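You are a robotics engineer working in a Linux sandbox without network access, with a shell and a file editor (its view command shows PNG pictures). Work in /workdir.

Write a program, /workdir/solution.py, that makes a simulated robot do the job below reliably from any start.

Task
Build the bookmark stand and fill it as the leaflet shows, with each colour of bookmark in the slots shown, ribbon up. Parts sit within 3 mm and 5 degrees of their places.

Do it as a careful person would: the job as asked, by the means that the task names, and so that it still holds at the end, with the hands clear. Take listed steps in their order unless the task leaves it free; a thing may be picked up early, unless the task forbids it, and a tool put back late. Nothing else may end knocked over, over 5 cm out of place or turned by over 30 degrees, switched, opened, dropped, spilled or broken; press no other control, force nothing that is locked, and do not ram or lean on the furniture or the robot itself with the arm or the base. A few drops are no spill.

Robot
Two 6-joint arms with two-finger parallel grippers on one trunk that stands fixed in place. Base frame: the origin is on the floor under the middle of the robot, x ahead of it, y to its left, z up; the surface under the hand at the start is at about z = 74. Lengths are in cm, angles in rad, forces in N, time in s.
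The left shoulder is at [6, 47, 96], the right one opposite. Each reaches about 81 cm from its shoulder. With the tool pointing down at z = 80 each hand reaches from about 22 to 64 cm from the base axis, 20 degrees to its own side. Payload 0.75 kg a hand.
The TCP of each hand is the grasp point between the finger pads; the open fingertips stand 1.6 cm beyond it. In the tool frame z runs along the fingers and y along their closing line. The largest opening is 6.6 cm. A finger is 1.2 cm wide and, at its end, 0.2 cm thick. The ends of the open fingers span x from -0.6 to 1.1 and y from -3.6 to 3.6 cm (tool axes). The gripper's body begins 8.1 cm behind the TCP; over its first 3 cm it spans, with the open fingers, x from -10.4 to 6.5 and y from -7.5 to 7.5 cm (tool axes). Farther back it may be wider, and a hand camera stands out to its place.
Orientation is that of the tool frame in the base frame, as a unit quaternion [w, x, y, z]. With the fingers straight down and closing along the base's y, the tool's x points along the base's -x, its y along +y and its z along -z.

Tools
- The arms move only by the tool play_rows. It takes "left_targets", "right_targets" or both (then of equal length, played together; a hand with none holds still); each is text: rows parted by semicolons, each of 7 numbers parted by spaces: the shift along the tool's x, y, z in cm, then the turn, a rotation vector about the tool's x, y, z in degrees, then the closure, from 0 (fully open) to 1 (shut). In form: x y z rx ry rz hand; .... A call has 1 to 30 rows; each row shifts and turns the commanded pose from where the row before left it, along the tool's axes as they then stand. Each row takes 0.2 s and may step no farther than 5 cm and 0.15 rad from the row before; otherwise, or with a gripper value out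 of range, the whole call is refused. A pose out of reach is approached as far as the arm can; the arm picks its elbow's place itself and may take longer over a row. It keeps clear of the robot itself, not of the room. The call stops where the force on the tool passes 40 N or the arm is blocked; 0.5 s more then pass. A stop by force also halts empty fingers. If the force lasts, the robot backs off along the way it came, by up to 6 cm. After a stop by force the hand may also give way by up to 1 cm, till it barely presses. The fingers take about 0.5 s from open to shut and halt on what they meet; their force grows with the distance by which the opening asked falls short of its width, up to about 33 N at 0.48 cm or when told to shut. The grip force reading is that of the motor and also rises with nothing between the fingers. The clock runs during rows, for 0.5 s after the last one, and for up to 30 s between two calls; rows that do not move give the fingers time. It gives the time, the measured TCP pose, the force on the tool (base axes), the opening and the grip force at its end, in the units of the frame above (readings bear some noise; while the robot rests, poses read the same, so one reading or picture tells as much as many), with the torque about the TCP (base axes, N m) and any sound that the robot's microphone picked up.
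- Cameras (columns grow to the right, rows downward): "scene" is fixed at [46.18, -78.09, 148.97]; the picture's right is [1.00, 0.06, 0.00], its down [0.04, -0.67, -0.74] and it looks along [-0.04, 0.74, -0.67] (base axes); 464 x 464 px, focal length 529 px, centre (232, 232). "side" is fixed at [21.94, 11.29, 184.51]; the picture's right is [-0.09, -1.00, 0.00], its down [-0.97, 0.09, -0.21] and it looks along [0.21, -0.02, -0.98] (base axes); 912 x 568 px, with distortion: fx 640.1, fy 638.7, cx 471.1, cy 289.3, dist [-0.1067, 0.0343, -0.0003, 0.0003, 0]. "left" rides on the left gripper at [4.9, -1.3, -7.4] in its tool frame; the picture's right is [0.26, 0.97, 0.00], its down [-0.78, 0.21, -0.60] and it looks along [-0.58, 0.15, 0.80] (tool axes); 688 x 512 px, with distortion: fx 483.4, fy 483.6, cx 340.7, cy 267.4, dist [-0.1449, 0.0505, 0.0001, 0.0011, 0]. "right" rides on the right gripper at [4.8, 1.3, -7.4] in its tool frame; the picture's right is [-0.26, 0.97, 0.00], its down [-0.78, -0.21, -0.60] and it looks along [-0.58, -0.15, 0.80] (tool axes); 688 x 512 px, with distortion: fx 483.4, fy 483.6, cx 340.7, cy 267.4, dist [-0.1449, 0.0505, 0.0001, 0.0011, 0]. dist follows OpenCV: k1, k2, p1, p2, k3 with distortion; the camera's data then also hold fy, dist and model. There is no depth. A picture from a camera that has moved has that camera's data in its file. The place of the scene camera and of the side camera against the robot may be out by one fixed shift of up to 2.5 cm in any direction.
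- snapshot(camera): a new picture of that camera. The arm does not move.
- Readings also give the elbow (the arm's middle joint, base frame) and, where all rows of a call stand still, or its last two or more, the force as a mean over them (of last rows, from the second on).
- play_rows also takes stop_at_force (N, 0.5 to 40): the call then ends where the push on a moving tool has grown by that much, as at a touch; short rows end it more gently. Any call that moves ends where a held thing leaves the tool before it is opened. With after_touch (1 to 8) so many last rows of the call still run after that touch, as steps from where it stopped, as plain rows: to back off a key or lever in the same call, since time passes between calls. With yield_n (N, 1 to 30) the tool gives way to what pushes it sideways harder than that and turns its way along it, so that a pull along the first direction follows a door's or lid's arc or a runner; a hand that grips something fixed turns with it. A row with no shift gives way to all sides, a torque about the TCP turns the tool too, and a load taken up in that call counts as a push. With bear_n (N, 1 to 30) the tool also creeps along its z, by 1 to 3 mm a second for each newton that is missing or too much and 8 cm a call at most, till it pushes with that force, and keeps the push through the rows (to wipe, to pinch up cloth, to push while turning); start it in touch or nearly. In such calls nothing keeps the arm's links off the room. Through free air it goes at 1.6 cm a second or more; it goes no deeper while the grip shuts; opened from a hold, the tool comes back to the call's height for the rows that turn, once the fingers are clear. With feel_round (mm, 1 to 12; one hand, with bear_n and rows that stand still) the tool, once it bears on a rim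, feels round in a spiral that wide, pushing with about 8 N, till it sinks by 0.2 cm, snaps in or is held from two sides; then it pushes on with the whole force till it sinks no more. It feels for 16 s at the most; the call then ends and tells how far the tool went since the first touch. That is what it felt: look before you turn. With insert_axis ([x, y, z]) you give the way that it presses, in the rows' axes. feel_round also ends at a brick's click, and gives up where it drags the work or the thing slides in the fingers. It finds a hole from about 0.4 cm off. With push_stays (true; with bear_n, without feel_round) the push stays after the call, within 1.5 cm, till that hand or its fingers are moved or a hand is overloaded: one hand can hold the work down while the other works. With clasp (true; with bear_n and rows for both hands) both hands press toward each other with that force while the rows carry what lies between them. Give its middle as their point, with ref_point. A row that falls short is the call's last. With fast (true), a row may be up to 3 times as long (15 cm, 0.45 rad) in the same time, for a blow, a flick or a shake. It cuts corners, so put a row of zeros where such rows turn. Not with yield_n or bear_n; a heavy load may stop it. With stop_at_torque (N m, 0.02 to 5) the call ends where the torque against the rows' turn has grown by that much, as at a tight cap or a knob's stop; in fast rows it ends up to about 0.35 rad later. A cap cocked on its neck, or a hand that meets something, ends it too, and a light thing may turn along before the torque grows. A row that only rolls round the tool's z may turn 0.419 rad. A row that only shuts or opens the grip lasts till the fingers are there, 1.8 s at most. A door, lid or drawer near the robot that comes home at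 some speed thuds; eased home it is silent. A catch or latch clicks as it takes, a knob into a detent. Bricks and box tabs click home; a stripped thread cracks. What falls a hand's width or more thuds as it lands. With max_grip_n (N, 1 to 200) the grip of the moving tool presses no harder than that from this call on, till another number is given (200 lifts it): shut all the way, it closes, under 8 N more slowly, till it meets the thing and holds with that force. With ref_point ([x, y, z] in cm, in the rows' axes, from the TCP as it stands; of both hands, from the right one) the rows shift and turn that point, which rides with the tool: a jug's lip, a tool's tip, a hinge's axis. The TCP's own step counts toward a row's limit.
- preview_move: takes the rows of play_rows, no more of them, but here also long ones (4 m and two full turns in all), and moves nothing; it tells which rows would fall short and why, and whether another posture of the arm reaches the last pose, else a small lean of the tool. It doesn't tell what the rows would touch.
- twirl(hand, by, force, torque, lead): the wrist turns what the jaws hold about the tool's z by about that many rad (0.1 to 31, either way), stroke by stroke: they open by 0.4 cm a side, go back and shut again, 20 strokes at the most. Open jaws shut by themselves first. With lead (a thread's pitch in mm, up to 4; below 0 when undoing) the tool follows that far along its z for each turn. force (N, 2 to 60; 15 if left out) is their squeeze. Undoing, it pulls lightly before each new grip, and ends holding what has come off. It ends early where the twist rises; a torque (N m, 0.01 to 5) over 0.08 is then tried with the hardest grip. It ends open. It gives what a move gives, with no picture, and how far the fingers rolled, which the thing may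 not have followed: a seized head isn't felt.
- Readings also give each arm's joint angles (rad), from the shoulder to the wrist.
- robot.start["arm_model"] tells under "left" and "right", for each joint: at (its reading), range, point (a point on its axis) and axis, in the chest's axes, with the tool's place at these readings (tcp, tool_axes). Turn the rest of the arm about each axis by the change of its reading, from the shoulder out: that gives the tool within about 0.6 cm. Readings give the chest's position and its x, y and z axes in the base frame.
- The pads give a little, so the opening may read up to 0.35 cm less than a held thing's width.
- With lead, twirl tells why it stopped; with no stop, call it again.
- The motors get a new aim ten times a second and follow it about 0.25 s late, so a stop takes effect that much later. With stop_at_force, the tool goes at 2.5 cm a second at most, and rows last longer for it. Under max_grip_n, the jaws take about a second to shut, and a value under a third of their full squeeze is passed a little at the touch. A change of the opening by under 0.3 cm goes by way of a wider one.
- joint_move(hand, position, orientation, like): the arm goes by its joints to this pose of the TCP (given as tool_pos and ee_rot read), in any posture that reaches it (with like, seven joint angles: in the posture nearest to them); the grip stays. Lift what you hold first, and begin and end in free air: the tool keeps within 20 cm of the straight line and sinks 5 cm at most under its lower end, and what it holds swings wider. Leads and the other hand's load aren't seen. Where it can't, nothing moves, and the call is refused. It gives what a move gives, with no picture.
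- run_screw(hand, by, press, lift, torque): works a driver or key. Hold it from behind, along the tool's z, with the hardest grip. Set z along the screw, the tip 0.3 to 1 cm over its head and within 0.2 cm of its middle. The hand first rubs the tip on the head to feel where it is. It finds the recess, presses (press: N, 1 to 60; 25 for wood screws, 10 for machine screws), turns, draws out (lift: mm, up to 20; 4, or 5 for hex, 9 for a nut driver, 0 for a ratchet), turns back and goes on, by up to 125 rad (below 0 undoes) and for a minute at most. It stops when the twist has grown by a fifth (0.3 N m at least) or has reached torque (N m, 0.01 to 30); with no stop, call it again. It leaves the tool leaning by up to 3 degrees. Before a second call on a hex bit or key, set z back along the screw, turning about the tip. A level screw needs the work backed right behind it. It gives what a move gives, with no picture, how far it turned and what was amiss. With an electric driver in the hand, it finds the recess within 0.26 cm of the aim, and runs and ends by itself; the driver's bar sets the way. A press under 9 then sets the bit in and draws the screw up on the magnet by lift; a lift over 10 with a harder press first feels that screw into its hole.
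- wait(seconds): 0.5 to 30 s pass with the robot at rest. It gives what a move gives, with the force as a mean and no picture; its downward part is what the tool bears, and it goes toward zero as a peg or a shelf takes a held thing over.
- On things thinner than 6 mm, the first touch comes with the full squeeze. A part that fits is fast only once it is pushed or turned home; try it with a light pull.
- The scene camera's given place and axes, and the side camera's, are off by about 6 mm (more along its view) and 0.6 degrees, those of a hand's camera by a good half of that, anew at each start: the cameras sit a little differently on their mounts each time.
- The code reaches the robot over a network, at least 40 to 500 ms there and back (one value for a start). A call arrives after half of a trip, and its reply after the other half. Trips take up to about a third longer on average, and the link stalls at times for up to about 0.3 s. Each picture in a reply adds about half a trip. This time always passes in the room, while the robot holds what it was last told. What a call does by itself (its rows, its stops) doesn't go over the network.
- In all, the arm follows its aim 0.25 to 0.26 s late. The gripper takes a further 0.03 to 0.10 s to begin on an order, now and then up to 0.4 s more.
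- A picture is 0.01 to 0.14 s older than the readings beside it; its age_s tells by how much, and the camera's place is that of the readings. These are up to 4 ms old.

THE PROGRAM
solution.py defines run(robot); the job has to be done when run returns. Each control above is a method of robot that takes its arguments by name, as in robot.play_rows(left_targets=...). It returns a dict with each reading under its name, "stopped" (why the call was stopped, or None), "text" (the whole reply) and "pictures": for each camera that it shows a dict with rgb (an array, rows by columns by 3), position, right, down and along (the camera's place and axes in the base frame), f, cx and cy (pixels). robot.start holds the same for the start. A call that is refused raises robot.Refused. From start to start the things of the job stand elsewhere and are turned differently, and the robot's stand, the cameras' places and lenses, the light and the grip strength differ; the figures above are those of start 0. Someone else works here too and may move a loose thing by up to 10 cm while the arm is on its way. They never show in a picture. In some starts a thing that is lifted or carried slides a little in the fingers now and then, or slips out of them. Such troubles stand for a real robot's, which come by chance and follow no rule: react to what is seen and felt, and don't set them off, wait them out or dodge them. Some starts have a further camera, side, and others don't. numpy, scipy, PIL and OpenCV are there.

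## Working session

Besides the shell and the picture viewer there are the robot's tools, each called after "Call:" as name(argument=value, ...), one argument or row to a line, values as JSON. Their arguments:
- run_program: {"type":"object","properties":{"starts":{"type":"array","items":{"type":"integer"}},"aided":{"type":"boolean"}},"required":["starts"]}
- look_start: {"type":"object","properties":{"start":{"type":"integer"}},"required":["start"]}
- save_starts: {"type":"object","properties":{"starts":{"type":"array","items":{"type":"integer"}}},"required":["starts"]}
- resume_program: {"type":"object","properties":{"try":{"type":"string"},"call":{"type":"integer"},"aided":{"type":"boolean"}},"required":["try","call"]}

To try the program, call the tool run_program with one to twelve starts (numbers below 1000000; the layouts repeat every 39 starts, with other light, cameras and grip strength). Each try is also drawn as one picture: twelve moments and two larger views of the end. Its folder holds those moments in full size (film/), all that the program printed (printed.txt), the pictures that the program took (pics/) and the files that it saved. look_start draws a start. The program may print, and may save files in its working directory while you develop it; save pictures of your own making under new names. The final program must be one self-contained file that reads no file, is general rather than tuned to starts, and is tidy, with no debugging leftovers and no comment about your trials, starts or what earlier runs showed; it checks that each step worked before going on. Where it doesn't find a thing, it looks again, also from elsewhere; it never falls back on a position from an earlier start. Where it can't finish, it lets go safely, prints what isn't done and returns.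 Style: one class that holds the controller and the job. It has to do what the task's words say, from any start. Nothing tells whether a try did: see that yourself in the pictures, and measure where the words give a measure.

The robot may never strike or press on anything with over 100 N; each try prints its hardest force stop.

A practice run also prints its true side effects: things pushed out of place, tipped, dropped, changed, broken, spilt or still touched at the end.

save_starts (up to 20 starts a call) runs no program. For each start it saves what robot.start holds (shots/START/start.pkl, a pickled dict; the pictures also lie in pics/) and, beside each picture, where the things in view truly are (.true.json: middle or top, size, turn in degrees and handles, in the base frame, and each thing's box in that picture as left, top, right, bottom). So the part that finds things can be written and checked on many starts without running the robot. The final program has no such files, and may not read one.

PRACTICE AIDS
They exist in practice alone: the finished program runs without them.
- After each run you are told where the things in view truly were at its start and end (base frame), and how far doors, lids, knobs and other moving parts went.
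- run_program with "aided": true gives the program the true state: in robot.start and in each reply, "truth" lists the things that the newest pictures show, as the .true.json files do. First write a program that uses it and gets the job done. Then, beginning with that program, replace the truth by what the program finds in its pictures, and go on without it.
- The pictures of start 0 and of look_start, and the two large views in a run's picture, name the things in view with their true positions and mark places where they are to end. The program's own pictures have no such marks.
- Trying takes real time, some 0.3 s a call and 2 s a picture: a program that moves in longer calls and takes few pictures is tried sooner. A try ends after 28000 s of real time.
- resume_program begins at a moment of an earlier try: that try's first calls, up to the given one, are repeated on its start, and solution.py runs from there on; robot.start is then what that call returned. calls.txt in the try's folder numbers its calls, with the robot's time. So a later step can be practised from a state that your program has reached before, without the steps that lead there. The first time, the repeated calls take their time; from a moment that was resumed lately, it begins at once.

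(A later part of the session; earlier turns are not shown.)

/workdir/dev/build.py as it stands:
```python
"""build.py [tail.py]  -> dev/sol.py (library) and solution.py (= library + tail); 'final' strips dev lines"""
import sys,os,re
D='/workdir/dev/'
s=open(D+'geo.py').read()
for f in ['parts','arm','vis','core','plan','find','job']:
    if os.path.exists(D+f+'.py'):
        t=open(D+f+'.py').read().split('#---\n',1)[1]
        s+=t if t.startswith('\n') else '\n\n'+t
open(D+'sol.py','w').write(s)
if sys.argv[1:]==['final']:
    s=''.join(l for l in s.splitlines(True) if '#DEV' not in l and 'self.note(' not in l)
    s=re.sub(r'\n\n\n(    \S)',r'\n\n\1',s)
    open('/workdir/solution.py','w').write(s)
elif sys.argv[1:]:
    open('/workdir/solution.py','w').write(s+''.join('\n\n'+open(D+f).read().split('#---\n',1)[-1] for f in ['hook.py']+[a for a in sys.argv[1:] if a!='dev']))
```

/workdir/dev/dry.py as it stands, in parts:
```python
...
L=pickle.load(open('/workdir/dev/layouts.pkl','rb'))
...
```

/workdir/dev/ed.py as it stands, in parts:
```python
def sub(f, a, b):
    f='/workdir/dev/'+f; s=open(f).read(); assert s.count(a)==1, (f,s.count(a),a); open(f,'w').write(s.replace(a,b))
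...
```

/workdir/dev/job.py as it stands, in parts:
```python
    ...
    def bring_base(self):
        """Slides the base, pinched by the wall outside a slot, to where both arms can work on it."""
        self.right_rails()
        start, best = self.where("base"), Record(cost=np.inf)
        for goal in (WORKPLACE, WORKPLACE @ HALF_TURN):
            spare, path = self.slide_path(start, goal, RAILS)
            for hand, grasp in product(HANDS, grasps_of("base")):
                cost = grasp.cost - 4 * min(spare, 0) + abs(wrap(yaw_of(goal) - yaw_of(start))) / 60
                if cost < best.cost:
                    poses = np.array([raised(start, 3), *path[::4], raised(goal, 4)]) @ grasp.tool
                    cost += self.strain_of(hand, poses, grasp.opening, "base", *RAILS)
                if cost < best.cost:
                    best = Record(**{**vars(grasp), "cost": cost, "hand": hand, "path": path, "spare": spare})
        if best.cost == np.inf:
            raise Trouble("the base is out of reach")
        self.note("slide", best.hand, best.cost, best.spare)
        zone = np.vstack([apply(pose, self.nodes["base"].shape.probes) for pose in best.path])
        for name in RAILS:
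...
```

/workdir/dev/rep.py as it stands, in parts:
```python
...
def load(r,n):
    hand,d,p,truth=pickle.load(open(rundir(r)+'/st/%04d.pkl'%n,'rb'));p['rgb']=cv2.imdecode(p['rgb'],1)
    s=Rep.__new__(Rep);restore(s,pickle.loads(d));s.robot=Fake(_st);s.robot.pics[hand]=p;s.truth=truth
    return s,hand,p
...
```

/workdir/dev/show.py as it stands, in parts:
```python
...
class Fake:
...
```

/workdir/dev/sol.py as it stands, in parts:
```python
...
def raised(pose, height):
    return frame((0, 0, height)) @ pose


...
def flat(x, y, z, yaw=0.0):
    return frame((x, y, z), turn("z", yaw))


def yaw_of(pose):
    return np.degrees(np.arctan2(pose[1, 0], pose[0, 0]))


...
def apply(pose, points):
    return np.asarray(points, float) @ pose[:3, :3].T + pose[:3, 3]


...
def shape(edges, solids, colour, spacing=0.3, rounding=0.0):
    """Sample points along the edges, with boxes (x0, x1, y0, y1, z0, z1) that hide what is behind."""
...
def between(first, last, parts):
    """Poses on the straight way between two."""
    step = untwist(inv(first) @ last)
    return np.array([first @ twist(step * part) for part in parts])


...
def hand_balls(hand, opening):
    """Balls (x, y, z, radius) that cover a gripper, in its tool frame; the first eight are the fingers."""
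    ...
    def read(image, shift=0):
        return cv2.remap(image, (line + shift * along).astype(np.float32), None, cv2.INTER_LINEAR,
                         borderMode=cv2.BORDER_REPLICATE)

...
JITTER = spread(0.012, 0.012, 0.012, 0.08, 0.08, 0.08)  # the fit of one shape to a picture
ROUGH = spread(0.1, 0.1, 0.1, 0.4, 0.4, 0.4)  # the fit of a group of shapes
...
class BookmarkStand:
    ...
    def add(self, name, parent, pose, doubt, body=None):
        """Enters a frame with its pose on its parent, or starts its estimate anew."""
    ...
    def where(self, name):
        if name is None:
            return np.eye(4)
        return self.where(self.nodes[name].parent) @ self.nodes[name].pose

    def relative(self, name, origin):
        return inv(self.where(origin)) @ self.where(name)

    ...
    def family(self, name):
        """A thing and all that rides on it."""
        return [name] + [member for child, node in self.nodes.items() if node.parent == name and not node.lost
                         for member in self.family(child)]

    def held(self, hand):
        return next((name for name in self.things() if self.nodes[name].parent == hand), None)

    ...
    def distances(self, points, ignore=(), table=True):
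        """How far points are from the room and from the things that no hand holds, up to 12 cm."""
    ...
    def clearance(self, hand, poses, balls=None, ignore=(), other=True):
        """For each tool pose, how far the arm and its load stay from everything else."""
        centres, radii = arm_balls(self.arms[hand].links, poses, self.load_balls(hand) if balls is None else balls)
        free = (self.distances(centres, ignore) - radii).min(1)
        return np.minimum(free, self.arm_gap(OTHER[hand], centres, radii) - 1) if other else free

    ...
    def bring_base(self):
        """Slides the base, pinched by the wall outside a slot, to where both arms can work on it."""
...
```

View /workdir/my/m.jpg

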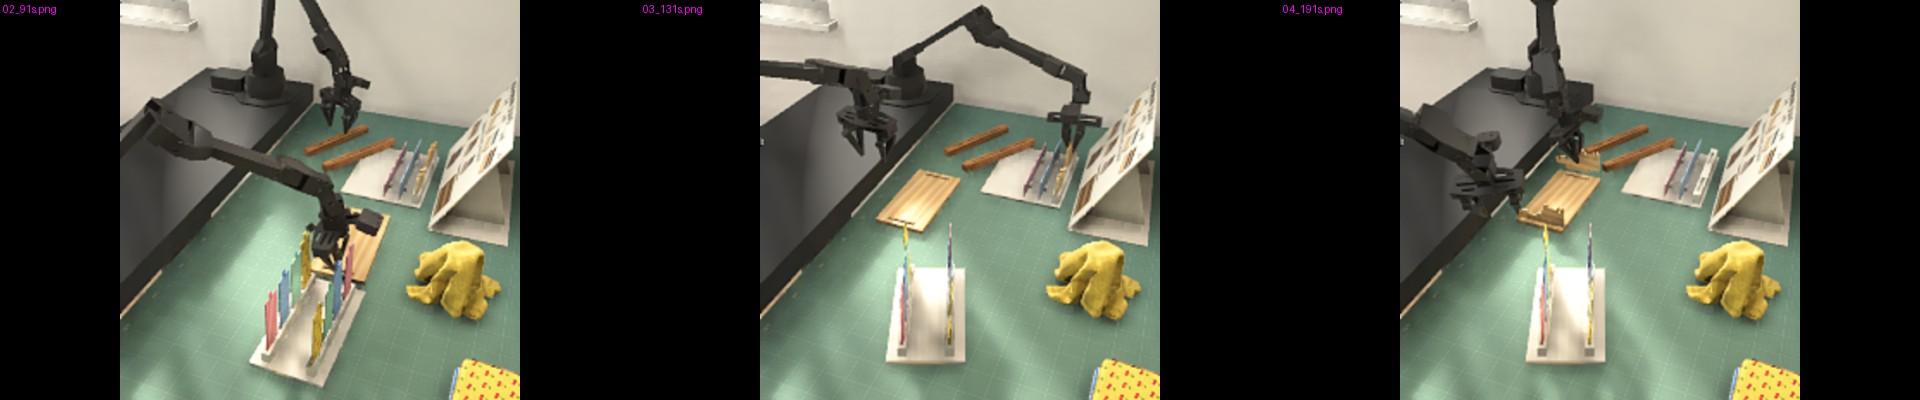

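```bash
cd /workdir/dev
cat > d23.py <<'E'
"""holder / rack / other things: changes of true pose, with the moves between"""
import sys,glob,pickle,numpy as np
for r in sys.argv[1:]:
  for d in sorted(glob.glob('/workdir/runs/'+r+'_start*')):
    last={};out=[]
    for f in sorted(glob.glob(d+'/st/*.pkl')):
        for t in pickle.load(open(f,'rb'))[3] or []:
            n=t['name']
            if any(k in n for k in ('rail','bookmark stand','side','sign','back board')) and 'holder' not in n: continue
            if 'bookmark' in n and 'holder' not in n: continue
            v=np.array([*t['centre'][:2],t['yaw']/6]);k=int(f[-8:-4])
            if n in last and np.abs(v-last[n][0]).max()>.8:
                out.append(f"{n[-8:]} {last[n][1]}-{k} d{(v-last[n][0])[:2].round(1)} {(v-last[n][0])[2]*6:.0f}deg");last[n]=[v,k]
            last.setdefault(n,[v,k])[1]=k
    print(d[14:],'; '.join(out))
E
OMP_NUM_THREADS=1 python3 d23.py 038 039 029 027
```

```text
038_start102 
038_start103 
038_start104 
038_start105 
038_start106 
038_start107 
038_start108 
038_start109 
038_start110 
038_start111 
038_start112 
038_start113 
039_start114 
039_start115 
039_start116 
039_start117 
039_start118 
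039_start119 
039_start120 
039_start121 k holder 40-65 d[-5.7  1.8] 22deg
039_start122 
039_start123 
039_start124 
039_start125 
029_start19 
029_start20 
029_start21 
029_start28 
029_start33 
029_start34 
029_start35 
029_start36 
029_start37 
029_start38 
027_start23 
027_start25 
027_start27 
027_start28 
027_start29 
027_start30 
027_start31 
027_start32 
```

```bash
cd /workdir/dev; cat plan.py; cat dry.py; cat rep.py
```

```text
#---

    # ------------------------------------------------------------ planning

    def room(self):
        """Boxes that no arm may enter: the table, the robot's own stand, and the leaflet and wall by the rack.

        Until the rack has been seen, the arms stay near the robot.
        """
        boxes = [(np.eye(4), (-99, -99, 0), (199, 99, TABLE)), (np.eye(4), (-99, -99, 0), (17.5, 99, 85))]
        if "room" in self.nodes:
            rack = self.where("room")
            boxes += [(rack, (-99, -99, 0), (-37, 99, 199)), (rack, (20, 16, 0), (199, 99, 10)),
                      (rack @ frame((0, 14, 0), turn("x", -30)), (-23, 0, 0), (23, 9, 32))]
        else:
            boxes += [(np.eye(4), (-99, 65, 0), (199, 199, 299)), (np.eye(4), (64, -99, 0), (199, 99, 299))]
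        return [(pose, np.array([low]), np.array([high])) for pose, low, high in boxes]

    def distances(self, points, ignore=(), table=True):
        """How far points are from the room and from the things that no hand holds, up to 12 cm."""
        ignore = [*ignore, *map(self.held, HANDS)]
        solids = [(self.where(name), node.shape.low, node.shape.high)
                  for name, node in self.nodes.items() if node.shape and name not in ignore]
        nearest = np.full(points.shape[:-1], 12.0)
        for pose, low, high in solids + self.room()[0 if table else 1:]:
            local = apply(inv(pose), points)
            near = box_distance(local, low.min(0)[None], high.max(0)[None]) < nearest
            nearest[near] = np.minimum(nearest[near], box_distance(local[near], low, high))
        return nearest

    def load_balls(self, hand):
        name, balls = self.held(hand), hand_balls(hand, self.reading[hand + "_opening"])
        if name is None:
            return balls
        probes = apply(self.relative(name, hand), self.nodes[name].shape.probes)
        return np.vstack([balls, np.c_[probes, np.full(len(probes), 0.3)]])

    def clearance(self, hand, poses, balls=None, ignore=(), other=True):
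        """For each tool pose, how far the arm and its load stay from everything else."""
        centres, radii = arm_balls(self.arms[hand].links, poses, self.load_balls(hand) if balls is None else balls)
        free = (self.distances(centres, ignore) - radii).min(1)
        return np.minimum(free, self.arm_gap(OTHER[hand], centres, radii) - 1) if other else free

    def arm_gap(self, hand, centres, radii, poses=()):
        """How far sets of balls stay from an arm, as it stands and in any of some poses."""
        poses = np.array([self.where(hand), *poses])
        others, sizes = arm_balls(self.arms[hand].links, poses, self.load_balls(hand))
        gaps = cdist(centres.reshape(-1, 3), others.reshape(-1, 3)) - np.tile(sizes, len(poses))
        return (gaps.min(1).reshape(centres.shape[:2]) - radii).min(1)

    def reach(self, hand, poses):
        """How far the joints stay from their limits at these true tool poses."""
        angles = self.as_read(hand, poses)
        return np.minimum(angles - JOINT_LOW, JOINT_HIGH - angles).min(-1)

    def route(self, hand, goal, attempts=200):
        """A way for the joints to a tool pose, bowed as far as needed to keep clear; and how clear it is."""
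        links, here = self.arms[hand].links, self.where(hand)
        first, last = inverse(links, here), inverse(links, goal)
        parts = np.linspace(0, 1, 41)[:, None]
        blend = np.hstack([(1 - parts) ** 3, 3 * parts * (1 - parts) ** 2, 3 * parts ** 2 * (1 - parts), parts ** 3])
        ends = np.minimum(self.clearance(hand, np.array([here, goal])), 3) - 0.2
        if self.arm_gap(OTHER[hand], *arm_balls(links, goal[None], self.load_balls(hand)))[0] < 4:
            return -np.inf, None
        best = Record(spare=-np.inf)
        for attempt in range(attempts):
            if attempt < 24 or attempt % 5 == 0:
                lift, scatter = (0, 4, 8, 14, 22, 32)[attempt % 6], min(2 * (attempt // 6), 14)
                shifts = (0, 0, lift) + self.rng.normal(size=(2, 3)) * scatter
            else:
                shifts = best.shifts + self.rng.normal(size=(2, 3)) * 4
            bows = inverse(links, np.array([frame(shifts[0]) @ here, frame(shifts[1]) @ goal]))
            bows[:, 5] = (first[5], last[5]) + wrap(bows[:, 5] - (first[5], last[5]), 2 * np.pi)
            poses = tool_poses(links, blend @ np.vstack([first, np.clip(bows, JOINT_LOW, JOINT_HIGH), last]))
            needed = np.minimum(3, (ends + 0.15 * cdist(poses[:, :3, 3], poses[[0, -1], :3, 3])).min(1))
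            spare = (self.clearance(hand, poses) - needed).min()
            if spare > best.spare:
                best = Record(spare=spare, poses=poses, shifts=shifts)
            if spare >= 0:
                break
        return best.spare, best.poses

    def travel(self, hand, goal, speed=4.5):
        """Takes a hand to a pose through free air; the other arm makes way if it must."""
        other = OTHER[hand]
        spare, poses = self.route(hand, goal, 4 if self.held(hand) else 24)
        if spare < 0:
            if not self.held(other) and separation(self.where(other), HOME[other]) > 5:
                other_spare, other_poses = self.route(other, HOME[other])
                if other_spare > -1:
                    self.glide(other, other_poses, speed)
            spare, poses = self.route(hand, goal)
        if spare < -1:
            raise Trouble(f"the {hand} arm finds no free way")
        self.glide(hand, poses, speed)
        if not self.arms[hand].in_step and self.clearance(hand, goal[None])[0] > 0.8:
            self.renew_command(hand)

    def glide(self, hand, poses, speed):
        links = self.arms[hand].links
        gone = np.cumsum([0] + [separation(a, b) + 1e-6 for a, b in zip(poses, poses[1:])])
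        angles = [np.interp(gone[-1] * eased(gone[-1], speed), gone, joint) for joint in inverse(links, poses).T]
        if not self.follow(hand, tool_poses(links, np.transpose(angles))):
            raise Trouble(f"the {hand} arm was stopped on its way: {self.reading['stopped']}")

    def viewpoint(self, hand, points, distance, heading=None, pitch=55, avoid=()):
        """A free tool pose whose camera has a clear sight of some points, about along a heading and a pitch."""
        count, arm, target = 600, self.arms[hand], points.mean(0)
        outward = np.degrees(np.arctan2(*(target - arm.links.shoulder)[1::-1]))
        wishes = np.array([outward if heading is None else heading, pitch, 0, distance, 0, 0])
        offsets = self.rng.normal(size=(count, 6)) * self.rng.uniform(0.2, 1.5, (count, 1))
        choices = wishes + offsets * (30, 14, 10, 0.2 * distance, 0.06, 0.06)
        axes = turn("ZYX", choices[:, :3])
        sight = np.c_[choices[:, 4], choices[:, 5] - 0.16, np.ones(count)]
        aside = Rotation.from_rotvec(np.cross(sight / norm(sight, axis=1)[:, None], (0, 0, 1))).as_matrix()
        eyes = target - axes[:, :, 0] * np.maximum(choices[:, 3:4], 14)
        poses = frames(eyes, axes[:, :, [1, 2, 0]] @ aside) @ self.relative(hand, hand + " camera")
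        cost = (offsets ** 2).sum(1) + 20 * np.maximum(0.25 - self.reach(hand, poses), 0)
        chosen = np.flatnonzero(self.reach(hand, poses) > 0.05)
        poses, eyes, cost = poses[chosen], eyes[chosen], cost[chosen]
        if len(chosen):
            free = np.minimum(self.clearance(hand, poses, other=False),
                              self.arm_gap(OTHER[hand], *arm_balls(arm.links, poses, self.load_balls(hand)), avoid) - 2)
            cost += 1000 * (free < 3.2)
            for point in points:
                rays = eyes[:, None] + np.linspace(0, 0.8, 12)[:, None] * (point - eyes)[:, None]
                past_arm = self.arm_gap(OTHER[hand], rays, np.zeros(12), avoid)
                scene = [(self.nodes[name].shape, frame(-point) @ self.where(name))
                         for name in self.things() if self.nodes[name].parent not in HANDS]
                behind = np.mean([hidden(eyes - point - (0, 0, drop), scene) for drop in (0, 3)], 0)
                cost += (0.7 * np.maximum(4 - past_arm, 0) + 12 * behind) / len(points)
        if not len(chosen) or cost.min() > 1000:
            return None
        return poses[np.argmin(cost)]
"""kinematic dry run of the planner on all layouts (no pictures)"""
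from show import *
import pickle,sys,time,traceback
from sol import *
np.set_printoptions(linewidth=200,suppress=True,precision=1,legacy='1.25')
import sol,os
if os.environ.get('W'): x,y,w=map(float,os.environ['W'].split(','));sol.WORKPLACE=flat(x,y,74,w)
L=pickle.load(open('/workdir/dev/layouts.pkl','rb'))
class Dry(BookmarkStand):
    def note(s,*a):
        if a[0]=='grasp': s.out.append('%s:%d,%.0f/%d/%.1f'%(a[1].replace('bookmark ','b').replace('side ','s').replace('rail ','r').replace('back board','bb')+('*' if a[3][1] else ''),a[4],a[6],a[5],a[2]))
        if a[0]=='slide': s.out.append('%s c%.1f sp%.1f'%(a[1][0],*a[2:]))
        if a[0]=='TROUBLE': s.out.append('TROUBLE '+a[1])
        if a[0]=='DONE' and a[1]: s.out.append('UNDONE %d'%len(a[1]))
        if a[0]=='nudge': s.out.append('n%d'%a[-1]);t=s.steps[a[-1]+6];s.add(t.part,'base',t.pose,SEATED)
        if a[0]=='STEP' and a[1]=='tidy_bookmarks':
            for t in s.steps[6:]: s.add(t.part,'base',t.pose@frame(rotation=turn('x',np.random.choice([-4.7,-2,2,4.7]))),SEATED)
    def came_along(s,*a): return False
    def settle(s,*a): return True
    def look(s,hand,sought=None): return Record(fits={})
    def sees(s,*a): return True
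    def sort_bookmarks(s): pass
    def renew_command(s,h): pass
    def snap(s,h): return None
    def calibrate_camera(s,*a): return True
    def follow(s,hand,poses,**k):
        m=s.reach(hand,np.array(poses)).min()
        if m<-.03: s.out.append('REACH%.2f'%m)
        s.rows+=len(poses);s.set_angles(hand,poses[-1]);return True
    def grip(s,hand,o,**k): s.reading[hand+'_opening']=max(o,s.g.width);return max(o,s.g.width)
    def reach_for(s,h,g): s.g=g;super().reach_for(h,g)
    def route(s,h,g,n=200):
        r=super().route(h,g,n)
        if r[0]<-.3 and n==200: s.out.append('route%s%.1f/%.1f%s'%(h[0],r[0],s.clearance(h,r[1]).min(),'H'*bool(s.held(h))))
        return r
    def viewpoint(s,*a):
        r=super().viewpoint(*a)
        if r is None: s.out.append('NOVIEW')
        elif os.environ.get('VW') and s.held(OTHER[a[0]]):
            e=apply(inv(s.where('base'))@r@s.nodes[a[0]+' camera'].pose,(0,0,0))-apply(inv(s.where('base')),a[1][:2].mean(0));eye=(r@s.nodes[a[0]+' camera'].pose)[:3,3]
            hid=sum(hidden((eye-p)[None],[(s.nodes[n].shape,frame(-p)@s.where(n)) for n in s.things() if s.nodes[n].parent not in HANDS])[0] for p in a[1])
            s.out.append('<a%.0f p%.0f h%d>'%(np.degrees(np.arctan2(abs(e[0]),-e[1])),np.degrees(np.arcsin(e[2]/norm(e))),hid))
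        return r
sol.print=lambda *a:None
for k in map(int,sys.argv[1:]):
    st=pickle.load(open(f'/workdir/shots/{k}/start.pkl','rb'));s=Dry(Fake(st));s.out=[];s.rows=0;r=0;t=time.time()
    for c,T in L[k]:
        if c=='orange': r+=1
        n={'pine':'base','orange':'rail %d'%r,'rack':'rack','holder':'holder'}.get(c)
        if n: s.add(n,None,T,ROUGH)
    s.add('room',None,s.where('rack'),JITTER)
    for n in BOOKMARKS: s.nodes[n].shape.colour=min(L[k],key=lambda x:norm((x[1]-s.where(n))[:3,3]))[0]
    try: s.work()
    except Trouble as e: s.out.append('TROUBLE '+str(e))
    print(k,'%.0fs %d'%(time.time()-t,s.rows),*s.out,flush=True)
from show import *
import pickle,glob,sys,os
np.set_printoptions(linewidth=200,suppress=True,precision=2,legacy='1.25')
_st=pickle.load(open('/workdir/shots/0/start.pkl','rb'));_s0=BookmarkStand(Fake(_st))
class Rep(BookmarkStand):
    loud=True
    def note(s,*a):
        if not s.loud: return
        if a[0]=='cand': f=a[4];a=(a[0],a[1],'%.2f'%a[2],a[3][:2,3],'%.0f'%yaw_of(a[3]),f and 'e%.2f c%.2f sh%.2f su%.1f a%.0f w%.2f'%(f.edges,f.colour,f.share,f.surprise,f.amount,f.weakest))
        print(*a)
def rundir(r): return sorted(glob.glob('/workdir/runs/%s'%(r if '_' in r else '*_start'+r).replace('_s','_s').replace('_start','_').replace('_','_start')))[-1]
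def nums(r): return [int(f[-8:-4]) for f in sorted(glob.glob(rundir(r)+'/st/*.pkl'))]
def restore(s,d):
    s.misses=[];vars(s).update(d)
    for n,v in s.nodes.items():
        if v.shape: v.shape=Record(**{**vars(_s0.nodes[n].shape),'colour':v.shape})
        if getattr(v,'roll',0): v.shape=rolled(v.shape,v.roll)
        v.tumbled=getattr(v,'tumbled',False) or n in RAILS and getattr(v,'fallen',False) or n in RAILS and bool(os.environ.get('FALLEN'))
def load(r,n):
    hand,d,p,truth=pickle.load(open(rundir(r)+'/st/%04d.pkl'%n,'rb'));p['rgb']=cv2.imdecode(p['rgb'],1)
    s=Rep.__new__(Rep);restore(s,pickle.loads(d));s.robot=Fake(_st);s.robot.pics[hand]=p;s.truth=truth
    return s,hand,p
def fits(v): return '; '.join('%s%s %.2f/%.2f/%.0f'%('' if f.good else '!',n.replace('bookmark ','bm'),f.edges,f.colour,f.amount) for n,f in v.fits.items())
if __name__=='__main__':
    ims=[];k=float(os.environ.get('K',.8));Rep.loud=bool(os.environ.get('V'))
    for a in sys.argv[1:]:
        if ':' in a: r,a=a.split(':')
        n=min(nums(r),key=lambda m:abs(m-int(a)));s,hand,p=load(r,n)
        v=s.snap(hand) if os.environ.get('PRIOR') else s.look(hand)
        if Rep.loud: print(n,hand,fits(v))
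        im=p['rgb'][::-1,::-1].copy() if os.environ.get('RAW') else overlay(s,v,p['rgb'],max(1,k));cv2.putText(im,'%s:%d %s'%(r,n,hand[0]),(5,22),0,.7,(0,255,255),2);ims.append(im)
    save(grid(ims,min(len(ims),int(os.environ.get('C',2)))),k=min(1,k))
def moves(r):
    f=open(rundir(r)+'/moves.pkl','rb');out=[]
    while 1:
        try: out.append(pickle.load(f))
        except EOFError: return out
```

```bash
cd /workdir/dev; cat parts.py; cat arm.py
```

```text
from geo import *
#---
TABLE = 74.0
WIDEST = 6.6
FINGERTIP = np.array([0.3, 0, 1.6])
BASE_TOP = 1.4
SIDE_X = 11.2
SLOTS = (-7.65, -2.55, 2.55, 7.65)
SLOT_FLOOR = 0.7
HALF_TURN = flat(0, 0, 0, 180)


def leaflet_steps():
    """What goes where on the base, in the leaflet's order. The sign's side is -y.

    The gates are the heights above its place at which an edge of the part has to find a slot or a notch.
    The back rail goes in slanted, so that a finger fits between it and the back board, and drops flat when let go.
    The asides are the angles off the front from which the free hand may watch; the front row hides the back row.
    """
    rails = {"back": flat(0, 3.4, BASE_TOP + 4.0), "front": flat(0, -2.2, BASE_TOP + 0.8)}
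    steps = [("right side", "side", flat(SIDE_X, 0, BASE_TOP, 90), [1.0]),
             ("left side", "side", flat(-SIDE_X, 0, BASE_TOP, 90), [1.0]),
             ("back board", "back board", flat(0, 5.4, BASE_TOP + 3.2), [2.4, 1.0]),
             ("back rail", "rail", rails["back"], [1.6, 0.8]),
             ("front rail", "rail", rails["front"], [1.6, 0.8]),
             ("sign", "sign", flat(0, -5.4, BASE_TOP + 0.2), [2.2, 1.0])]
    for row, colours in (("front", "green pink yellow blue"), ("back", "yellow blue green pink")):
        steps += [(f"{colour} bookmark of the {row} row", colour, rails[row] @ frame((x, 0, SLOT_FLOOR)), [1.5])
                  for x, colour in zip(SLOTS, colours.split())]
    hinge = apply(rails["back"], (0, -1.2, 0.8))
    slants = {"back rail": frame(hinge, turn("x", 12)) @ frame(-hinge)}
    return [Record(label=label, kind=kind, pose=pose, gates=gates, slant=slants.get(label, np.eye(4)),
                   asides=(135, 115, 20) if "back row" in label else (45, 20, 70), part=None, done=False)
            for label, kind, pose, gates in steps]


def leading_points(name):
    """The two points of a part that have to find their way in."""
    x, z = {"side": (3.5, -1), "bookmark": (2.25, 0)}.get(name.split()[0], (SIDE_X, 0))
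    return np.array([(-x, 0, z), (x, 0, z)])


def base_shape():
    edges = block(-12.8, 12.8, -6.5, 6.5, 0, BASE_TOP)
    solids = [(-10.86, 10.86, -6.5, 6.5, 0, BASE_TOP), (-12.8, 12.8, -6.5, -3.54, 0, BASE_TOP),
              (-12.8, 12.8, 3.54, 6.5, 0, BASE_TOP), (11.66, 12.8, -6.5, 6.5, 0, BASE_TOP),
              (-12.8, -11.66, -6.5, 6.5, 0, BASE_TOP)]
    for x in (-SIDE_X, SIDE_X):
        edges += rim(x - 0.34, x + 0.34, -3.54, 3.54, BASE_TOP - 0.13)
    return shape(edges, solids, "pine")


def side_shape():
    def notch(middle, half, floor, top):
        return [(middle + half + 0.12, top), (middle + half, top - 0.12), (middle + half, floor),
                (middle - half, floor), (middle - half, top - 0.12), (middle - half - 0.12, top)]

    outline = [(-6.4, 0), (-3.5, 0), (-3.5, -1), (3.5, -1), (3.5, 0), (6.4, 0), (6.4, 5.3), (6.1, 5.6),
               *notch(5.4, 0.25, 4.2, 5.6), *notch(3.4, 1.25, 4.8, 5.6), (1.3, 5.6), (0.2, 2.4),
               *notch(-2.2, 1.25, 1.6, 2.4), *notch(-5.4, 0.25, 1.2, 2.4), (-6.1, 2.4), (-6.4, 2.1)]
    columns = [(-6.4, 6.4, 0, 1.2), (-3.5, 3.5, -1, 1.6), (-6.4, -5.65, 0, 2.25), (-5.15, -3.45, 0, 2.33),
               (-0.95, 6.4, 0, 2.33), (0.82, 6.4, 0, 4.2), (1.05, 5.15, 0, 4.8), (1.3, 2.15, 0, 5.53),
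               (4.65, 5.15, 0, 5.53), (5.65, 6.4, 0, 5.35)]
    return shape(prism(outline, -0.3, 0.3), [(a, b, -0.3, 0.3, c, d) for a, b, c, d in columns], "ply", 0.2)


def notched(half, height, depth):
    """Edges and boxes of a cross piece with a notch for each side."""
    outline = [(-12.6, 0)]
    for x in (-SIDE_X, SIDE_X):
        outline += [(x - 0.47, 0), (x - 0.35, 0.12), (x - 0.35, depth),
                    (x + 0.35, depth), (x + 0.35, 0.12), (x + 0.47, 0)]
    outline += [(12.6, 0), (12.6, height), (-12.6, height)]
    spans = [(-12.6, 12.6, depth), (-10.8, 10.8, 0), (11.6, 12.6, 0), (-12.6, -11.6, 0)]
    return prism(outline, -half, half), [(a, b, -half, half, z, height) for a, b, z in spans]


def rail_shape():
    edges, _ = notched(1.2, 2.2, 0.8)
    solids = notched(1.2, 2.0, 0.8)[1] + [(-12.6, 12.6, 0.33, 1.2, 0.8, 2.2), (-12.6, 12.6, -1.2, -0.33, 0.8, 2.2)]
    for x in SLOTS:
        edges += rim(x - 2.3, x + 2.3, -0.2, 0.2, 2.07)
    return shape(edges, solids, "orange")


def bookmark_shape(colour):
    edges = block(-2.25, 2.25, -0.15, 0.15, 0, 14) + block(-0.53, 0.53, -0.08, 0.08, 13.8, 15.35)
    solids = [(-2.21, 2.21, -0.12, 0.12, 0.03, 13.97), (-0.47, 0.47, -0.03, 0.03, 14, 15.3)]
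    return shape(edges, solids, colour, rounding=0.08)


def blocks_shape(solids):
    return shape([edge for solid in solids for edge in block(*solid)], solids, "white", 0.4)


def rack_shape():
    clips = [(x - 1, x + 1, y + d - 0.3, y + d + 0.3, 0.8, 2.0)
             for x in (-7, 7) for y in (0.8, 5.0) for d in (-0.58, 0.58)]
    return blocks_shape([(-14, 14, -11, 11, 0, 0.8), (-12.7, 12.7, 8.3, 10.5, 0.8, 3.8)] + clips)


def holder_shape():
    return blocks_shape([(-13, 13, -7.5, 7.5, 0, 1.0)]
                        + [(-11.8, 11.8, y - 0.8, y + 0.8, 1.0, 3.2) for y in (-4.5, 4.5)])


def finger_corners(opening, side):
    """The last 3 cm of a finger in the tool frame: four corners at its end, four farther up."""
    corners = np.array([(-0.21, 0, 1.6), (0.81, 0, 1.6), (0.81, 0.16, 1.6), (-0.21, 0.16, 1.6),
                        (-1.15, 0.25, -1.4), (1.45, 0.25, -1.4), (1.45, 1.38, -1.4), (-1.15, 1.38, -1.4)])
    return (corners + (0, opening / 2, 0)) * (1, side, 1)


def fingers_shape():
    """The outline of the open fingers as the hand's own camera sees it."""
    edges = []
    for side in (-1, 1):
        corners = finger_corners(WIDEST, side)
        inward, x, z = np.array([0.0, -side, 0]), np.array([1.0, 0, 0]), np.array([0.0, 0, 1])
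        edges += [(corners[0], corners[1], inward, z, True), (corners[0], corners[4], inward, -x, True),
                  (corners[2], corners[6], x, -inward, True)]
    return shape(edges, [], "grey", 0.05)
from geo import *
#---
# ---------------------------------------------------------------- arm kinematics

DOWN = np.diag([-1.0, 1, -1])
STRETCHED = turn("y", -90) @ DOWN
JOINT_LOW = np.array([-2.9, -1.7, -1.25, -2.0, 0.2, -2.95])
JOINT_HIGH = np.array([2.9, 1.2, 1.1, 2.0, 2.15, 2.95])


def arm_links(start, hand):
    """Shoulder and link lengths of an arm that yaws, pitches twice and ends in a roll-pitch-roll wrist."""
    model = start["arm_model"][hand]
    shoulder, elbow, wrist = np.array(model["point"])[[1, 3, 5]]
    upper = elbow - shoulder
    out = np.sign(upper[:2] @ (wrist - shoulder)[:2]) * norm(upper[:2])
    return Record(shoulder=shoulder + start["chest position"], upper=norm(upper), fore=norm(wrist - elbow),
                  hand=norm(model["tcp"] - wrist), crook=np.arctan2(out, upper[2]) - model["at"][1],
                  mirror=np.sign(model["axis"][0][2]))


def forward(links, angles):
    """The tool's pose, its Jacobian in tool axes, and the joints' places."""
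    rotation, point, axes, points = np.eye(3), links.shoulder, [], []
    upper = links.upper * np.array([np.sin(links.crook), 0, np.cos(links.crook)])
    none = np.zeros(3)
    for axis, angle, link in zip((2, 1, 1, 0, 1, 0), angles,
                                 (none, upper, (links.fore, 0, 0), none, none, (links.hand, 0, 0))):
        axes.append(rotation[:, axis])
        points.append(point)
        rotation = rotation @ cv2.Rodrigues(np.eye(3)[axis] * angle)[0]
        point = point + rotation @ link
    rotation, axes, points = rotation @ STRETCHED, np.array(axes), np.array(points)
    jacobian = np.hstack([np.cross(axes, point - points) @ rotation, axes @ rotation]).T
    return frame(point, rotation), jacobian, points


def tool_poses(links, angles):
    """The tool's poses for many sets of joint angles."""
    upper = Rotation.from_euler("ZY", angles[:, :2] + (0, links.crook))
    forearm = Rotation.from_euler("ZY", np.c_[angles[:, 0], angles[:, 1] + angles[:, 2]])
    hand = forearm * Rotation.from_euler("XYX", angles[:, 3:])
    return frames(links.shoulder + upper.apply((0, 0, links.upper)) + forearm.apply((links.fore, 0, 0))
                  + hand.apply((links.hand, 0, 0)), hand.as_matrix() @ STRETCHED)


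def inverse(links, poses):
    """Joint angles (elbow up) for one pose or many; beyond reach the elbow comes out straight."""
    wrist = poses[..., :3, 3] - links.hand * poses[..., :3, 2] - links.shoulder
    bend = np.arccos(np.clip(((wrist ** 2).sum(-1) - links.upper ** 2 - links.fore ** 2)
                             / (2 * links.upper * links.fore), -1, 1))
    lean = (np.arctan2(norm(wrist[..., :2], axis=-1), wrist[..., 2])
            - np.arctan2(links.fore * np.sin(bend), links.upper + links.fore * np.cos(bend)))
    heading = np.arctan2(wrist[..., 1], wrist[..., 0])
    forearm = Rotation.from_euler("ZY", np.stack([heading, lean + bend - np.pi / 2], -1)).inv().as_matrix()
    rest = forearm @ poses[..., :3, :3] @ STRETCHED.T
    return np.stack([heading, lean - links.crook, bend + links.crook - np.pi / 2,
                     np.arctan2(rest[..., 1, 0], -rest[..., 2, 0]), np.arccos(np.clip(rest[..., 0, 0], -1, 1)),
                     np.arctan2(rest[..., 0, 1], rest[..., 0, 2])], -1)


def joint_play(links, angles):
    """How far each motor's aim must lead its joint: against the arm's weight, and against friction."""
    pose, _, points = forward(links, angles)
    ahead = np.array([np.cos(angles[0]), np.sin(angles[0]), 0])
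    elbow, wrist, hand = (np.array([points[2], points[3], apply(pose, (0, 0, -11))]) - links.shoulder) @ ahead
    on_shoulder, on_elbow = elbow + wrist / 2 + hand, wrist / 2 + hand - 1.5 * elbow
    sag = np.array([0, -0.22 * on_shoulder, -0.2 * on_elbow, 0, 0, 0])
    friction = np.array([5, max(4, 0.13 * on_shoulder), 6, 1.5, 1.5, 4])
    return sag / 1000, friction / 1000


def facing(yaw, tilt=0.0):
    """Fingers down with the camera looking along yaw, then tipped forward."""
    return turn("z", yaw) @ turn("y", -tilt) @ DOWN


def grasps_of(name):
    """The ways to pinch a thing. With an offset, one fingertip goes into a slot and the other outside its wall."""
    def holds(point, width, opening, steepest, lean=0, cost=0.0, offset=(0, 0, 0), yaws=(0, 180), best=0):
        for yaw, tilt in product(yaws, range(-steepest, steepest + 1, 5)):
            tool = frame(point, facing(yaw, tilt)) @ frame(-FINGERTIP)
            yield Record(name=name, point=np.array(point, float), tool=tool, taking=tool, width=width,
                         opening=opening, release=width + 0.4 if any(offset) else min(opening, 3.5), lean=lean,
                         offset=np.array(offset, float), cost=cost + ((tilt - best) / 30) ** 2)

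    ways = {"base": [holds((12.17 * end, 0, 0.65), 1.26, 2.1, 35, offset=(0.16 * end, 0, 0), yaws=(-90, 90))
                     for end in (-1, 1)],
            "side": [holds((0.5, 0, 1.2), 0.6, 2.4, 45, lean=12), holds((2, 0, 3.2), 0.6, 2.4, 45, lean=12, cost=0.3)],
            "back": [holds((x, 0, 3.7), 0.4, 2.2, 35, lean=8, cost=abs(x) / 3) for x in (-3, 0, 3)],
            "sign": [holds((x, 0, 2.3), 0.4, 1.8, 35, lean=8, cost=abs(x) / 3) for x in (-3, 0, 3)],
            "rail": [*(holds((x, 0, z), 2.4, 4.0, 35, lean=24, cost=abs(x) + 3 * z)
                       for x, z in product((-4, 0, 4), (0.55, 1.0))),
                     *(holds((x, y, 1.53), 1.0, 1.7, 5, cost=11, offset=(0, y / 3, 0))
                       for x, y in product((-1.2, 1.2), (-0.7, 0.7)))],
            "bookmark": [holds((0, 0, 12.2), 0.3, 3.0, 45, best=-10)]}
    return [grasp for way in ways[name.split()[0]] for grasp in way]


def between(first, last, parts):
    """Poses on the straight way between two."""
    step = untwist(inv(first) @ last)
    return np.array([first @ twist(step * part) for part in parts])


def eased(length, speed):
    """Parts of a way, one for each row, that start and end gently."""
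    count = int(1.3 * length / speed + 0.7 * np.sqrt(length)) + 1
    return np.sin(np.pi / 2 * np.arange(1, count + 1) / count) ** 2


def separation(first, last):
    """A length for the way between two poses, a turn counted at the length of the hand."""
    step = untwist(inv(first) @ last)
    return np.hypot(norm(step[:3]), 20 * norm(step[3:]))


def hand_balls(hand, opening):
    """Balls (x, y, z, radius) that cover a gripper, in its tool frame; the first eight are the fingers."""
    finger = [(0.3, 0.25, 1.05, 0.55), (0.2, 0.55, -0.4, 0.95), (0.2, 1.0, -2.5, 1.6), (0.6, 1.3, -5.5, 2.6)]
    side = 1 if hand == "right" else -1
    return np.array([(x, sign * (opening / 2 + y), z, radius) for x, y, z, radius in finger for sign in (-1, 1)]
                    + [(0, y, -9.3, 2.3) for y in (-6.3, -3, 0, 3, 6.3)]
                    + [(5.5, 1.4 * side, -8.2, 1.5), (3.5, side, -10, 1.5), (0, 0, -13, 3.5), (0, 0, -17, 3.5),
                       (-8.8, 0, -12.2, 3.6), (-4.5, 0, -14, 2.2)])


def arm_balls(links, poses, carried):
    """Centres (pose, ball, xyz) and radii of balls that cover an arm and what its tool carries."""
    angles = inverse(links, poses)
    heading, lean = angles[:, 0], angles[:, 1] + links.crook
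    elbow = links.shoulder + links.upper * np.stack(
        [np.cos(heading) * np.sin(lean), np.sin(heading) * np.sin(lean), np.cos(lean)], 1)
    wrist = poses[:, :3, 3] - links.hand * poses[:, :3, 2]
    forearm = wrist[:, None] + np.linspace(0, 1, 6)[:, None] * (elbow - wrist)[:, None]
    tool = carried[:, :3] @ poses[:, :3, :3].transpose(0, 2, 1) + poses[:, None, :3, 3]
    return np.concatenate([tool, forearm], 1), np.append(carried[:, 3], [5.0] * 6)
```

```bash
cd /workdir/dev; cat > d24.py <<'E'
"""dry: base slide only; true hand clearance along the whole path"""
import sys
args=sys.argv[1:];sys.argv=sys.argv[:1]
exec(open('dry.py').read())
class D2(Dry):
    def glide(s,hand,poses,speed):
        if s.held(hand)=='base':
            dense=np.concatenate([between(a,b,(0,.33,.66)) for a,b in zip(poses,poses[1:])])
            b=hand_balls(hand,1.3)
            s.out.append('body %.1f fing %.1f len %.0f'%(s.clearance(hand,dense,b[8:],other=False).min(),s.clearance(hand,dense,b[:8],other=False).min(),norm(np.diff(dense[:,:3,3],axis=0),axis=1).sum()))
            p=np.array([apply(T@s.relative('base',hand),s.nodes['base'].shape.probes*(1,1,0)+(0,0,.4)) for T in dense])
            s.out.append('base %.1f'%s.distances(p,s.family('base'),table=False).min())
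        super().glide(hand,poses,speed)
MOVE=float(os.environ.get('MOVE',0))
for k in (map(int,args) if args else range(39)):
    st=pickle.load(open(f'/workdir/shots/{k%39}/start.pkl','rb'));s=D2(Fake(st));s.out=[];s.rows=0;r=0;t=time.time()
    for c,T in L[k%39]:
        if c=='orange': r+=1
        n={'pine':'base','orange':'rail %d'%r,'rack':'rack','holder':'holder'}.get(c)
        if n: s.add(n,None,T,ROUGH)
    s.add('room',None,s.where('rack'),JITTER)
    if MOVE:
        rg=np.random.default_rng(k);B=s.where('base')
        for _ in range(200):
            a=rg.uniform(0,6.3);T=flat(*(B[:2,3]+rg.uniform(3,10)*np.array([np.cos(a),np.sin(a)])),74,yaw_of(B)+rg.uniform(-15,15))
            p=apply(T,s.nodes['base'].shape.probes*(1,1,0)+(0,0,.4))
            if s.distances(p,['base'],table=False).min()>.7 and T[0,3]<56: s.add('base',None,T,ROUGH);break
    B=s.where('base')
    try: s.bring_base()
    except Trouble as e: s.out.append('TROUBLE '+str(e))
    print(k,B[:2,3],'%.0f'%yaw_of(B),'%.1fs'%(time.time()-t),*s.out,flush=True)
E
python3 build.py; OMP_NUM_THREADS=1 python3 d24.py
```

```text
0 [49.9 -6.3] -161 0.3s r c1.2 sp0.4 body 4.9 fing 0.7 len 11 base 1.9
1 [40.7 -7.3] 9 0.2s r c1.4 sp0.9 body 2.0 fing 0.7 len 6 base 3.4
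2 [49.  -6.3] -91 1.5s l c0.3 sp0.3 r1:-20,0/0/2.1 body 1.4 fing 0.6 len 34 base 1.7
3 [50.  -2.1] 180 1.4s r c1.5 sp0.9 r1:0,0/89/1.7 body 4.9 fing 0.7 len 17 base 2.3
4 [53.2 -6.4] -88 1.4s l c1.2 sp0.3 r1:0,0/59/1.7 body 1.4 fing 0.6 len 26 base 1.8
5 [44.1 -2.5] -167 1.4s r c1.3 sp0.5 r1:0,0/89/1.7 body 3.6 fing 0.7 len 9 base 1.8
6 [44.2 11.3] 172 0.2s l c1.4 sp2.0 body 4.5 fing 0.7 len 6 base 0.9
7 [48.6  5.7] -140 0.2s r c0.8 sp2.0 body 2.2 fing 0.7 len 11 base 4.2
8 [38.6 11.4] 105 0.3s l c0.2 sp0.1 body 4.6 fing 0.7 len 11 base 1.6
9 [40.4  2.4] 94 0.2s l c0.1 sp1.5 body 5.0 fing 0.7 len 10 base 2.8
10 [51.9 -6.2] -179 2.2s r c1.5 sp0.8 r1:0,0/59/1.7 r2:0,0/-89/1.7 body 4.8 fing 0.6 len 13 base 2.0
11 [48.5  1.7] -83 1.2s l c0.1 sp0.6 r2:0,0/89/1.7 body 3.4 fing 0.6 len 18 base 2.1
12 [44.7  1.5] 94 1.4s l c0.1 sp1.0 r2:0,0/59/1.7 body 5.1 fing 0.7 len 15 base 2.5
13 [46.   9.8] -105 0.2s l c0.3 sp2.0 body 5.1 fing 0.7 len 21 base 3.9
14 [43.1  5.7] -22 0.2s l c1.1 sp2.0 body 4.8 fing 0.7 len 6 base 4.7
15 [44.1  5.9] 137 0.3s l c0.8 sp0.0 body 4.9 fing 0.7 len 8 base 1.4
16 [41.   2.7] 129 1.4s l c0.7 sp1.1 r1:0,0/89/1.7 body 4.9 fing 0.7 len 6 base 2.4
17 [44.2 -4.1] -173 1.4s r c1.4 sp1.6 r1:0,0/89/1.7 body 4.3 fing 0.7 len 6 base 3.1
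18 [41.6 10.8] -19 0.3s l c1.2 sp0.2 body 3.0 fing 0.7 len 10 base 2.6
19 [42.9  4.8] 26 0.2s r c1.1 sp2.0 body 2.5 fing 0.7 len 8 base 4.8
20 [44.7 -4.9] 177 0.2s l c1.5 sp2.0 body 4.7 fing 0.6 len 20 base 5.0
21 [47.3 -2.8] 66 1.4s r c0.4 sp0.1 r2:0,0/89/1.7 body 2.0 fing 0.6 len 15 base 1.6
22 [44.4  2.3] 118 0.2s l c0.5 sp0.5 body 5.0 fing 0.7 len 10 base 2.0
23 [36.1 -1.9] 1 1.5s l c4.5 sp0.9 r1:0,0/89/3.0 body 1.6 fing 0.6 len 27 base 3.9
24 [54.1 -2.8] -99 1.4s l c1.4 sp0.7 r1:0,0/89/1.7 body 0.7 fing 0.6 len 34 base 2.6
25 [49.3  6.7] -99 1.0s l c0.1 sp0.7 r2:0,0/89/1.7 body 3.2 fing 0.7 len 22 base 2.2
26 [53.2 -2.6] -23 1.2s l c1.2 sp2.0 r2:0,0/89/1.7 body 5.9 fing 0.6 len 18 base 3.5
27 [38.8  0.2] 157 0.2s l c1.1 sp0.4 body 2.0 fing 0.7 len 11 base 1.9
28 [41.3 -7.5] -25 0.2s l c1.1 sp0.9 body 4.7 fing 0.7 len 18 base 2.4
29 [44.6 -0.2] 164 0.2s l c1.2 sp2.0 body 4.8 fing 0.7 len 13 base 5.0
30 [50.7  5. ] -96 1.0s l c0.1 sp1.4 r1:0,0/89/1.7 body 2.7 fing 0.7 len 23 base 3.1
31 [52.8  1.6] -98 1.3s l c0.2 sp0.7 r1:0,0/90/1.7 body 2.8 fing 0.6 len 25 base 2.2
32 [51.9 -6.4] -162 1.3s r c1.2 sp0.2 r2:0,0/89/1.7 body 4.6 fing 0.7 len 13 base 1.6
33 [54.4 -3.2] -84 1.3s l c0.5 sp0.6 r2:0,0/-89/1.7 body 2.1 fing 0.6 len 28 base 2.1
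34 [41.6 -7.4] 105 1.6s l c0.2 sp0.5 r1:0,0/0/1.7 body 4.4 fing 0.7 len 18 base 1.9
35 [ 29.4 -12.4] 83 0.3s l c0.1 sp0.9 body 4.8 fing 0.7 len 16 base 3.9
36 [51.6 -2.8] 57 0.5s l c2.0 sp0.2 body 1.5 fing 0.6 len 31 base 1.7
37 [52. -1.] 29 0.2s r c1.0 sp1.1 body 3.0 fing 0.7 len 17 base 2.5
38 [43.4 -3.1] -147 1.5s r c0.9 sp0.5 r1:0,0/89/3.0 body 3.2 fing 0.7 len 14 base 3.2
```

```bash
cd /workdir/dev; cat ed.py; python3 - <<'E'
from ed import *
sub('job.py','*path[::4], raised(goal, 4)]) @ grasp.tool','*path, raised(goal, 4)]) @ grasp.tool')
E
python3 build.py; OMP_NUM_THREADS=1 python3 d24.py | grep -E "TROUBLE|body (0|-|1)|sp-"; echo; MOVE=1 OMP_NUM_THREADS=1 python3 d24.py $(seq 0 116) > o1.txt; grep -E "TROUBLE|body (0|-)|sp-|base -" o1.txt; wc -l o1.txt
```

```text
def sub(f, a, b):
    f='/workdir/dev/'+f; s=open(f).read(); assert s.count(a)==1, (f,s.count(a),a); open(f,'w').write(s.replace(a,b))
def cut(f, a, b, new):
    """replace from the start of a up to (not including) b; b None = end of file"""
    f='/workdir/dev/'+f; s=open(f).read(); i=s.index(a); j=len(s) if b is None else s.index(b,i+1); open(f,'w').write(s[:i]+new+s[j:])
2 [49.  -6.3] -91 1.7s l c0.3 sp0.3 r1:-20,0/0/2.1 body 1.4 fing 0.6 len 34 base 1.7
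4 [53.2 -6.4] -88 1.4s l c1.2 sp0.3 r1:0,0/59/1.7 body 1.4 fing 0.6 len 26 base 1.8
23 [36.1 -1.9] 1 1.7s l c4.5 sp0.9 r1:0,0/89/3.0 body 1.6 fing 0.6 len 27 base 3.9
24 [54.1 -2.8] -99 1.4s l c1.5 sp0.7 r1:0,0/89/1.7 body 0.7 fing 0.6 len 34 base 2.6
36 [51.6 -2.8] 57 0.4s l c2.0 sp0.2 body 1.5 fing 0.6 len 31 base 1.7

2 [50.8 -9.6] -104 1.6s r c0.7 sp0.5 r1:-20,0/0/2.1 body 0.9 fing 0.6 len 24 base 2.0
34 [50.7 -7.2] 97 1.2s l c1.7 sp0.0 r1:0,0/0/1.7 body 0.5 fing 0.6 len 32 base 2.3
41 [ 49.4 -10.4] -98 1.5s r c1.0 sp0.1 r1:-20,0/0/2.1 body 0.7 fing 0.6 len 24 base 1.6
105 [33.  -0.1] 148 0.5s l c2.9 sp0.1 body 0.8 fing 0.6 len 11 base 1.6
116 [49.7 -5. ] -144 1.5s r c1.9 sp-0.2 r1:0,0/89/3.0 body 1.5 fing 0.6 len 16 base 1.3
117 o1.txt
```

```bash
cd /workdir; cat runs/0{24,27,29,30,31,36,38,39}_start*/printed.txt | sed 's/[0-9]//g' | sort | uniq -c | sort -rn | head -30
```

```text
     71 The stand is built and filled.
     22 Trouble: the rail  has moved.
     10 Trouble: the rail  slipped out of the fingers.
      9 Trouble: the left arm has no way to take rail  to its place.
      7 Trouble: the fingers missed the rail .
      6 Trouble: the side  and its place cannot be seen.
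      6 Trouble: the fingers missed the base.
      6 Trouble: the bookmark  does not go in.
      4 Trouble: the rail  and its place cannot be seen.
      4 Not in place: back rail, front rail, sign, green bookmark of the front row, pink bookmark of the front row, yellow bookmark of the front row, blue bookmark of the front row, yellow bookmark of the back row, blue bookmark of the back row, green bookmark of the back row, pink bookmark of the back row.
      2 Trouble: the side  does not go in.
      2 Trouble: the rack came up with the sign.
      2 Trouble: the holder came up with the bookmark .
      2 Trouble: the base has moved.
      2 Not in place: right side, left side, back board, back rail, front rail, sign, green bookmark of the front row, pink bookmark of the front row, yellow bookmark of the front row, blue bookmark of the front row, yellow bookmark of the back row, blue bookmark of the back row, green bookmark of the back row, pink bookmark of the back row.
      2 Not in place: front rail, sign, green bookmark of the front row, pink bookmark of the front row, yellow bookmark of the front row, blue bookmark of the front row, yellow bookmark of the back row, blue bookmark of the back row, green bookmark of the back row, pink bookmark of the back row.
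      2 Cannot find: rail .
      1 Trouble: the side  slipped out of the fingers.
      1 Trouble: the rail  does not go in.
      1 Trouble: the blue bookmark of the back row does not sit in its place.
      1 Trouble: the base has not arrived.
      1 Trouble: the back rail does not sit in its place.
      1 Not in place: yellow bookmark of the front row.
      1 Not in place: blue bookmark of the back row.
```

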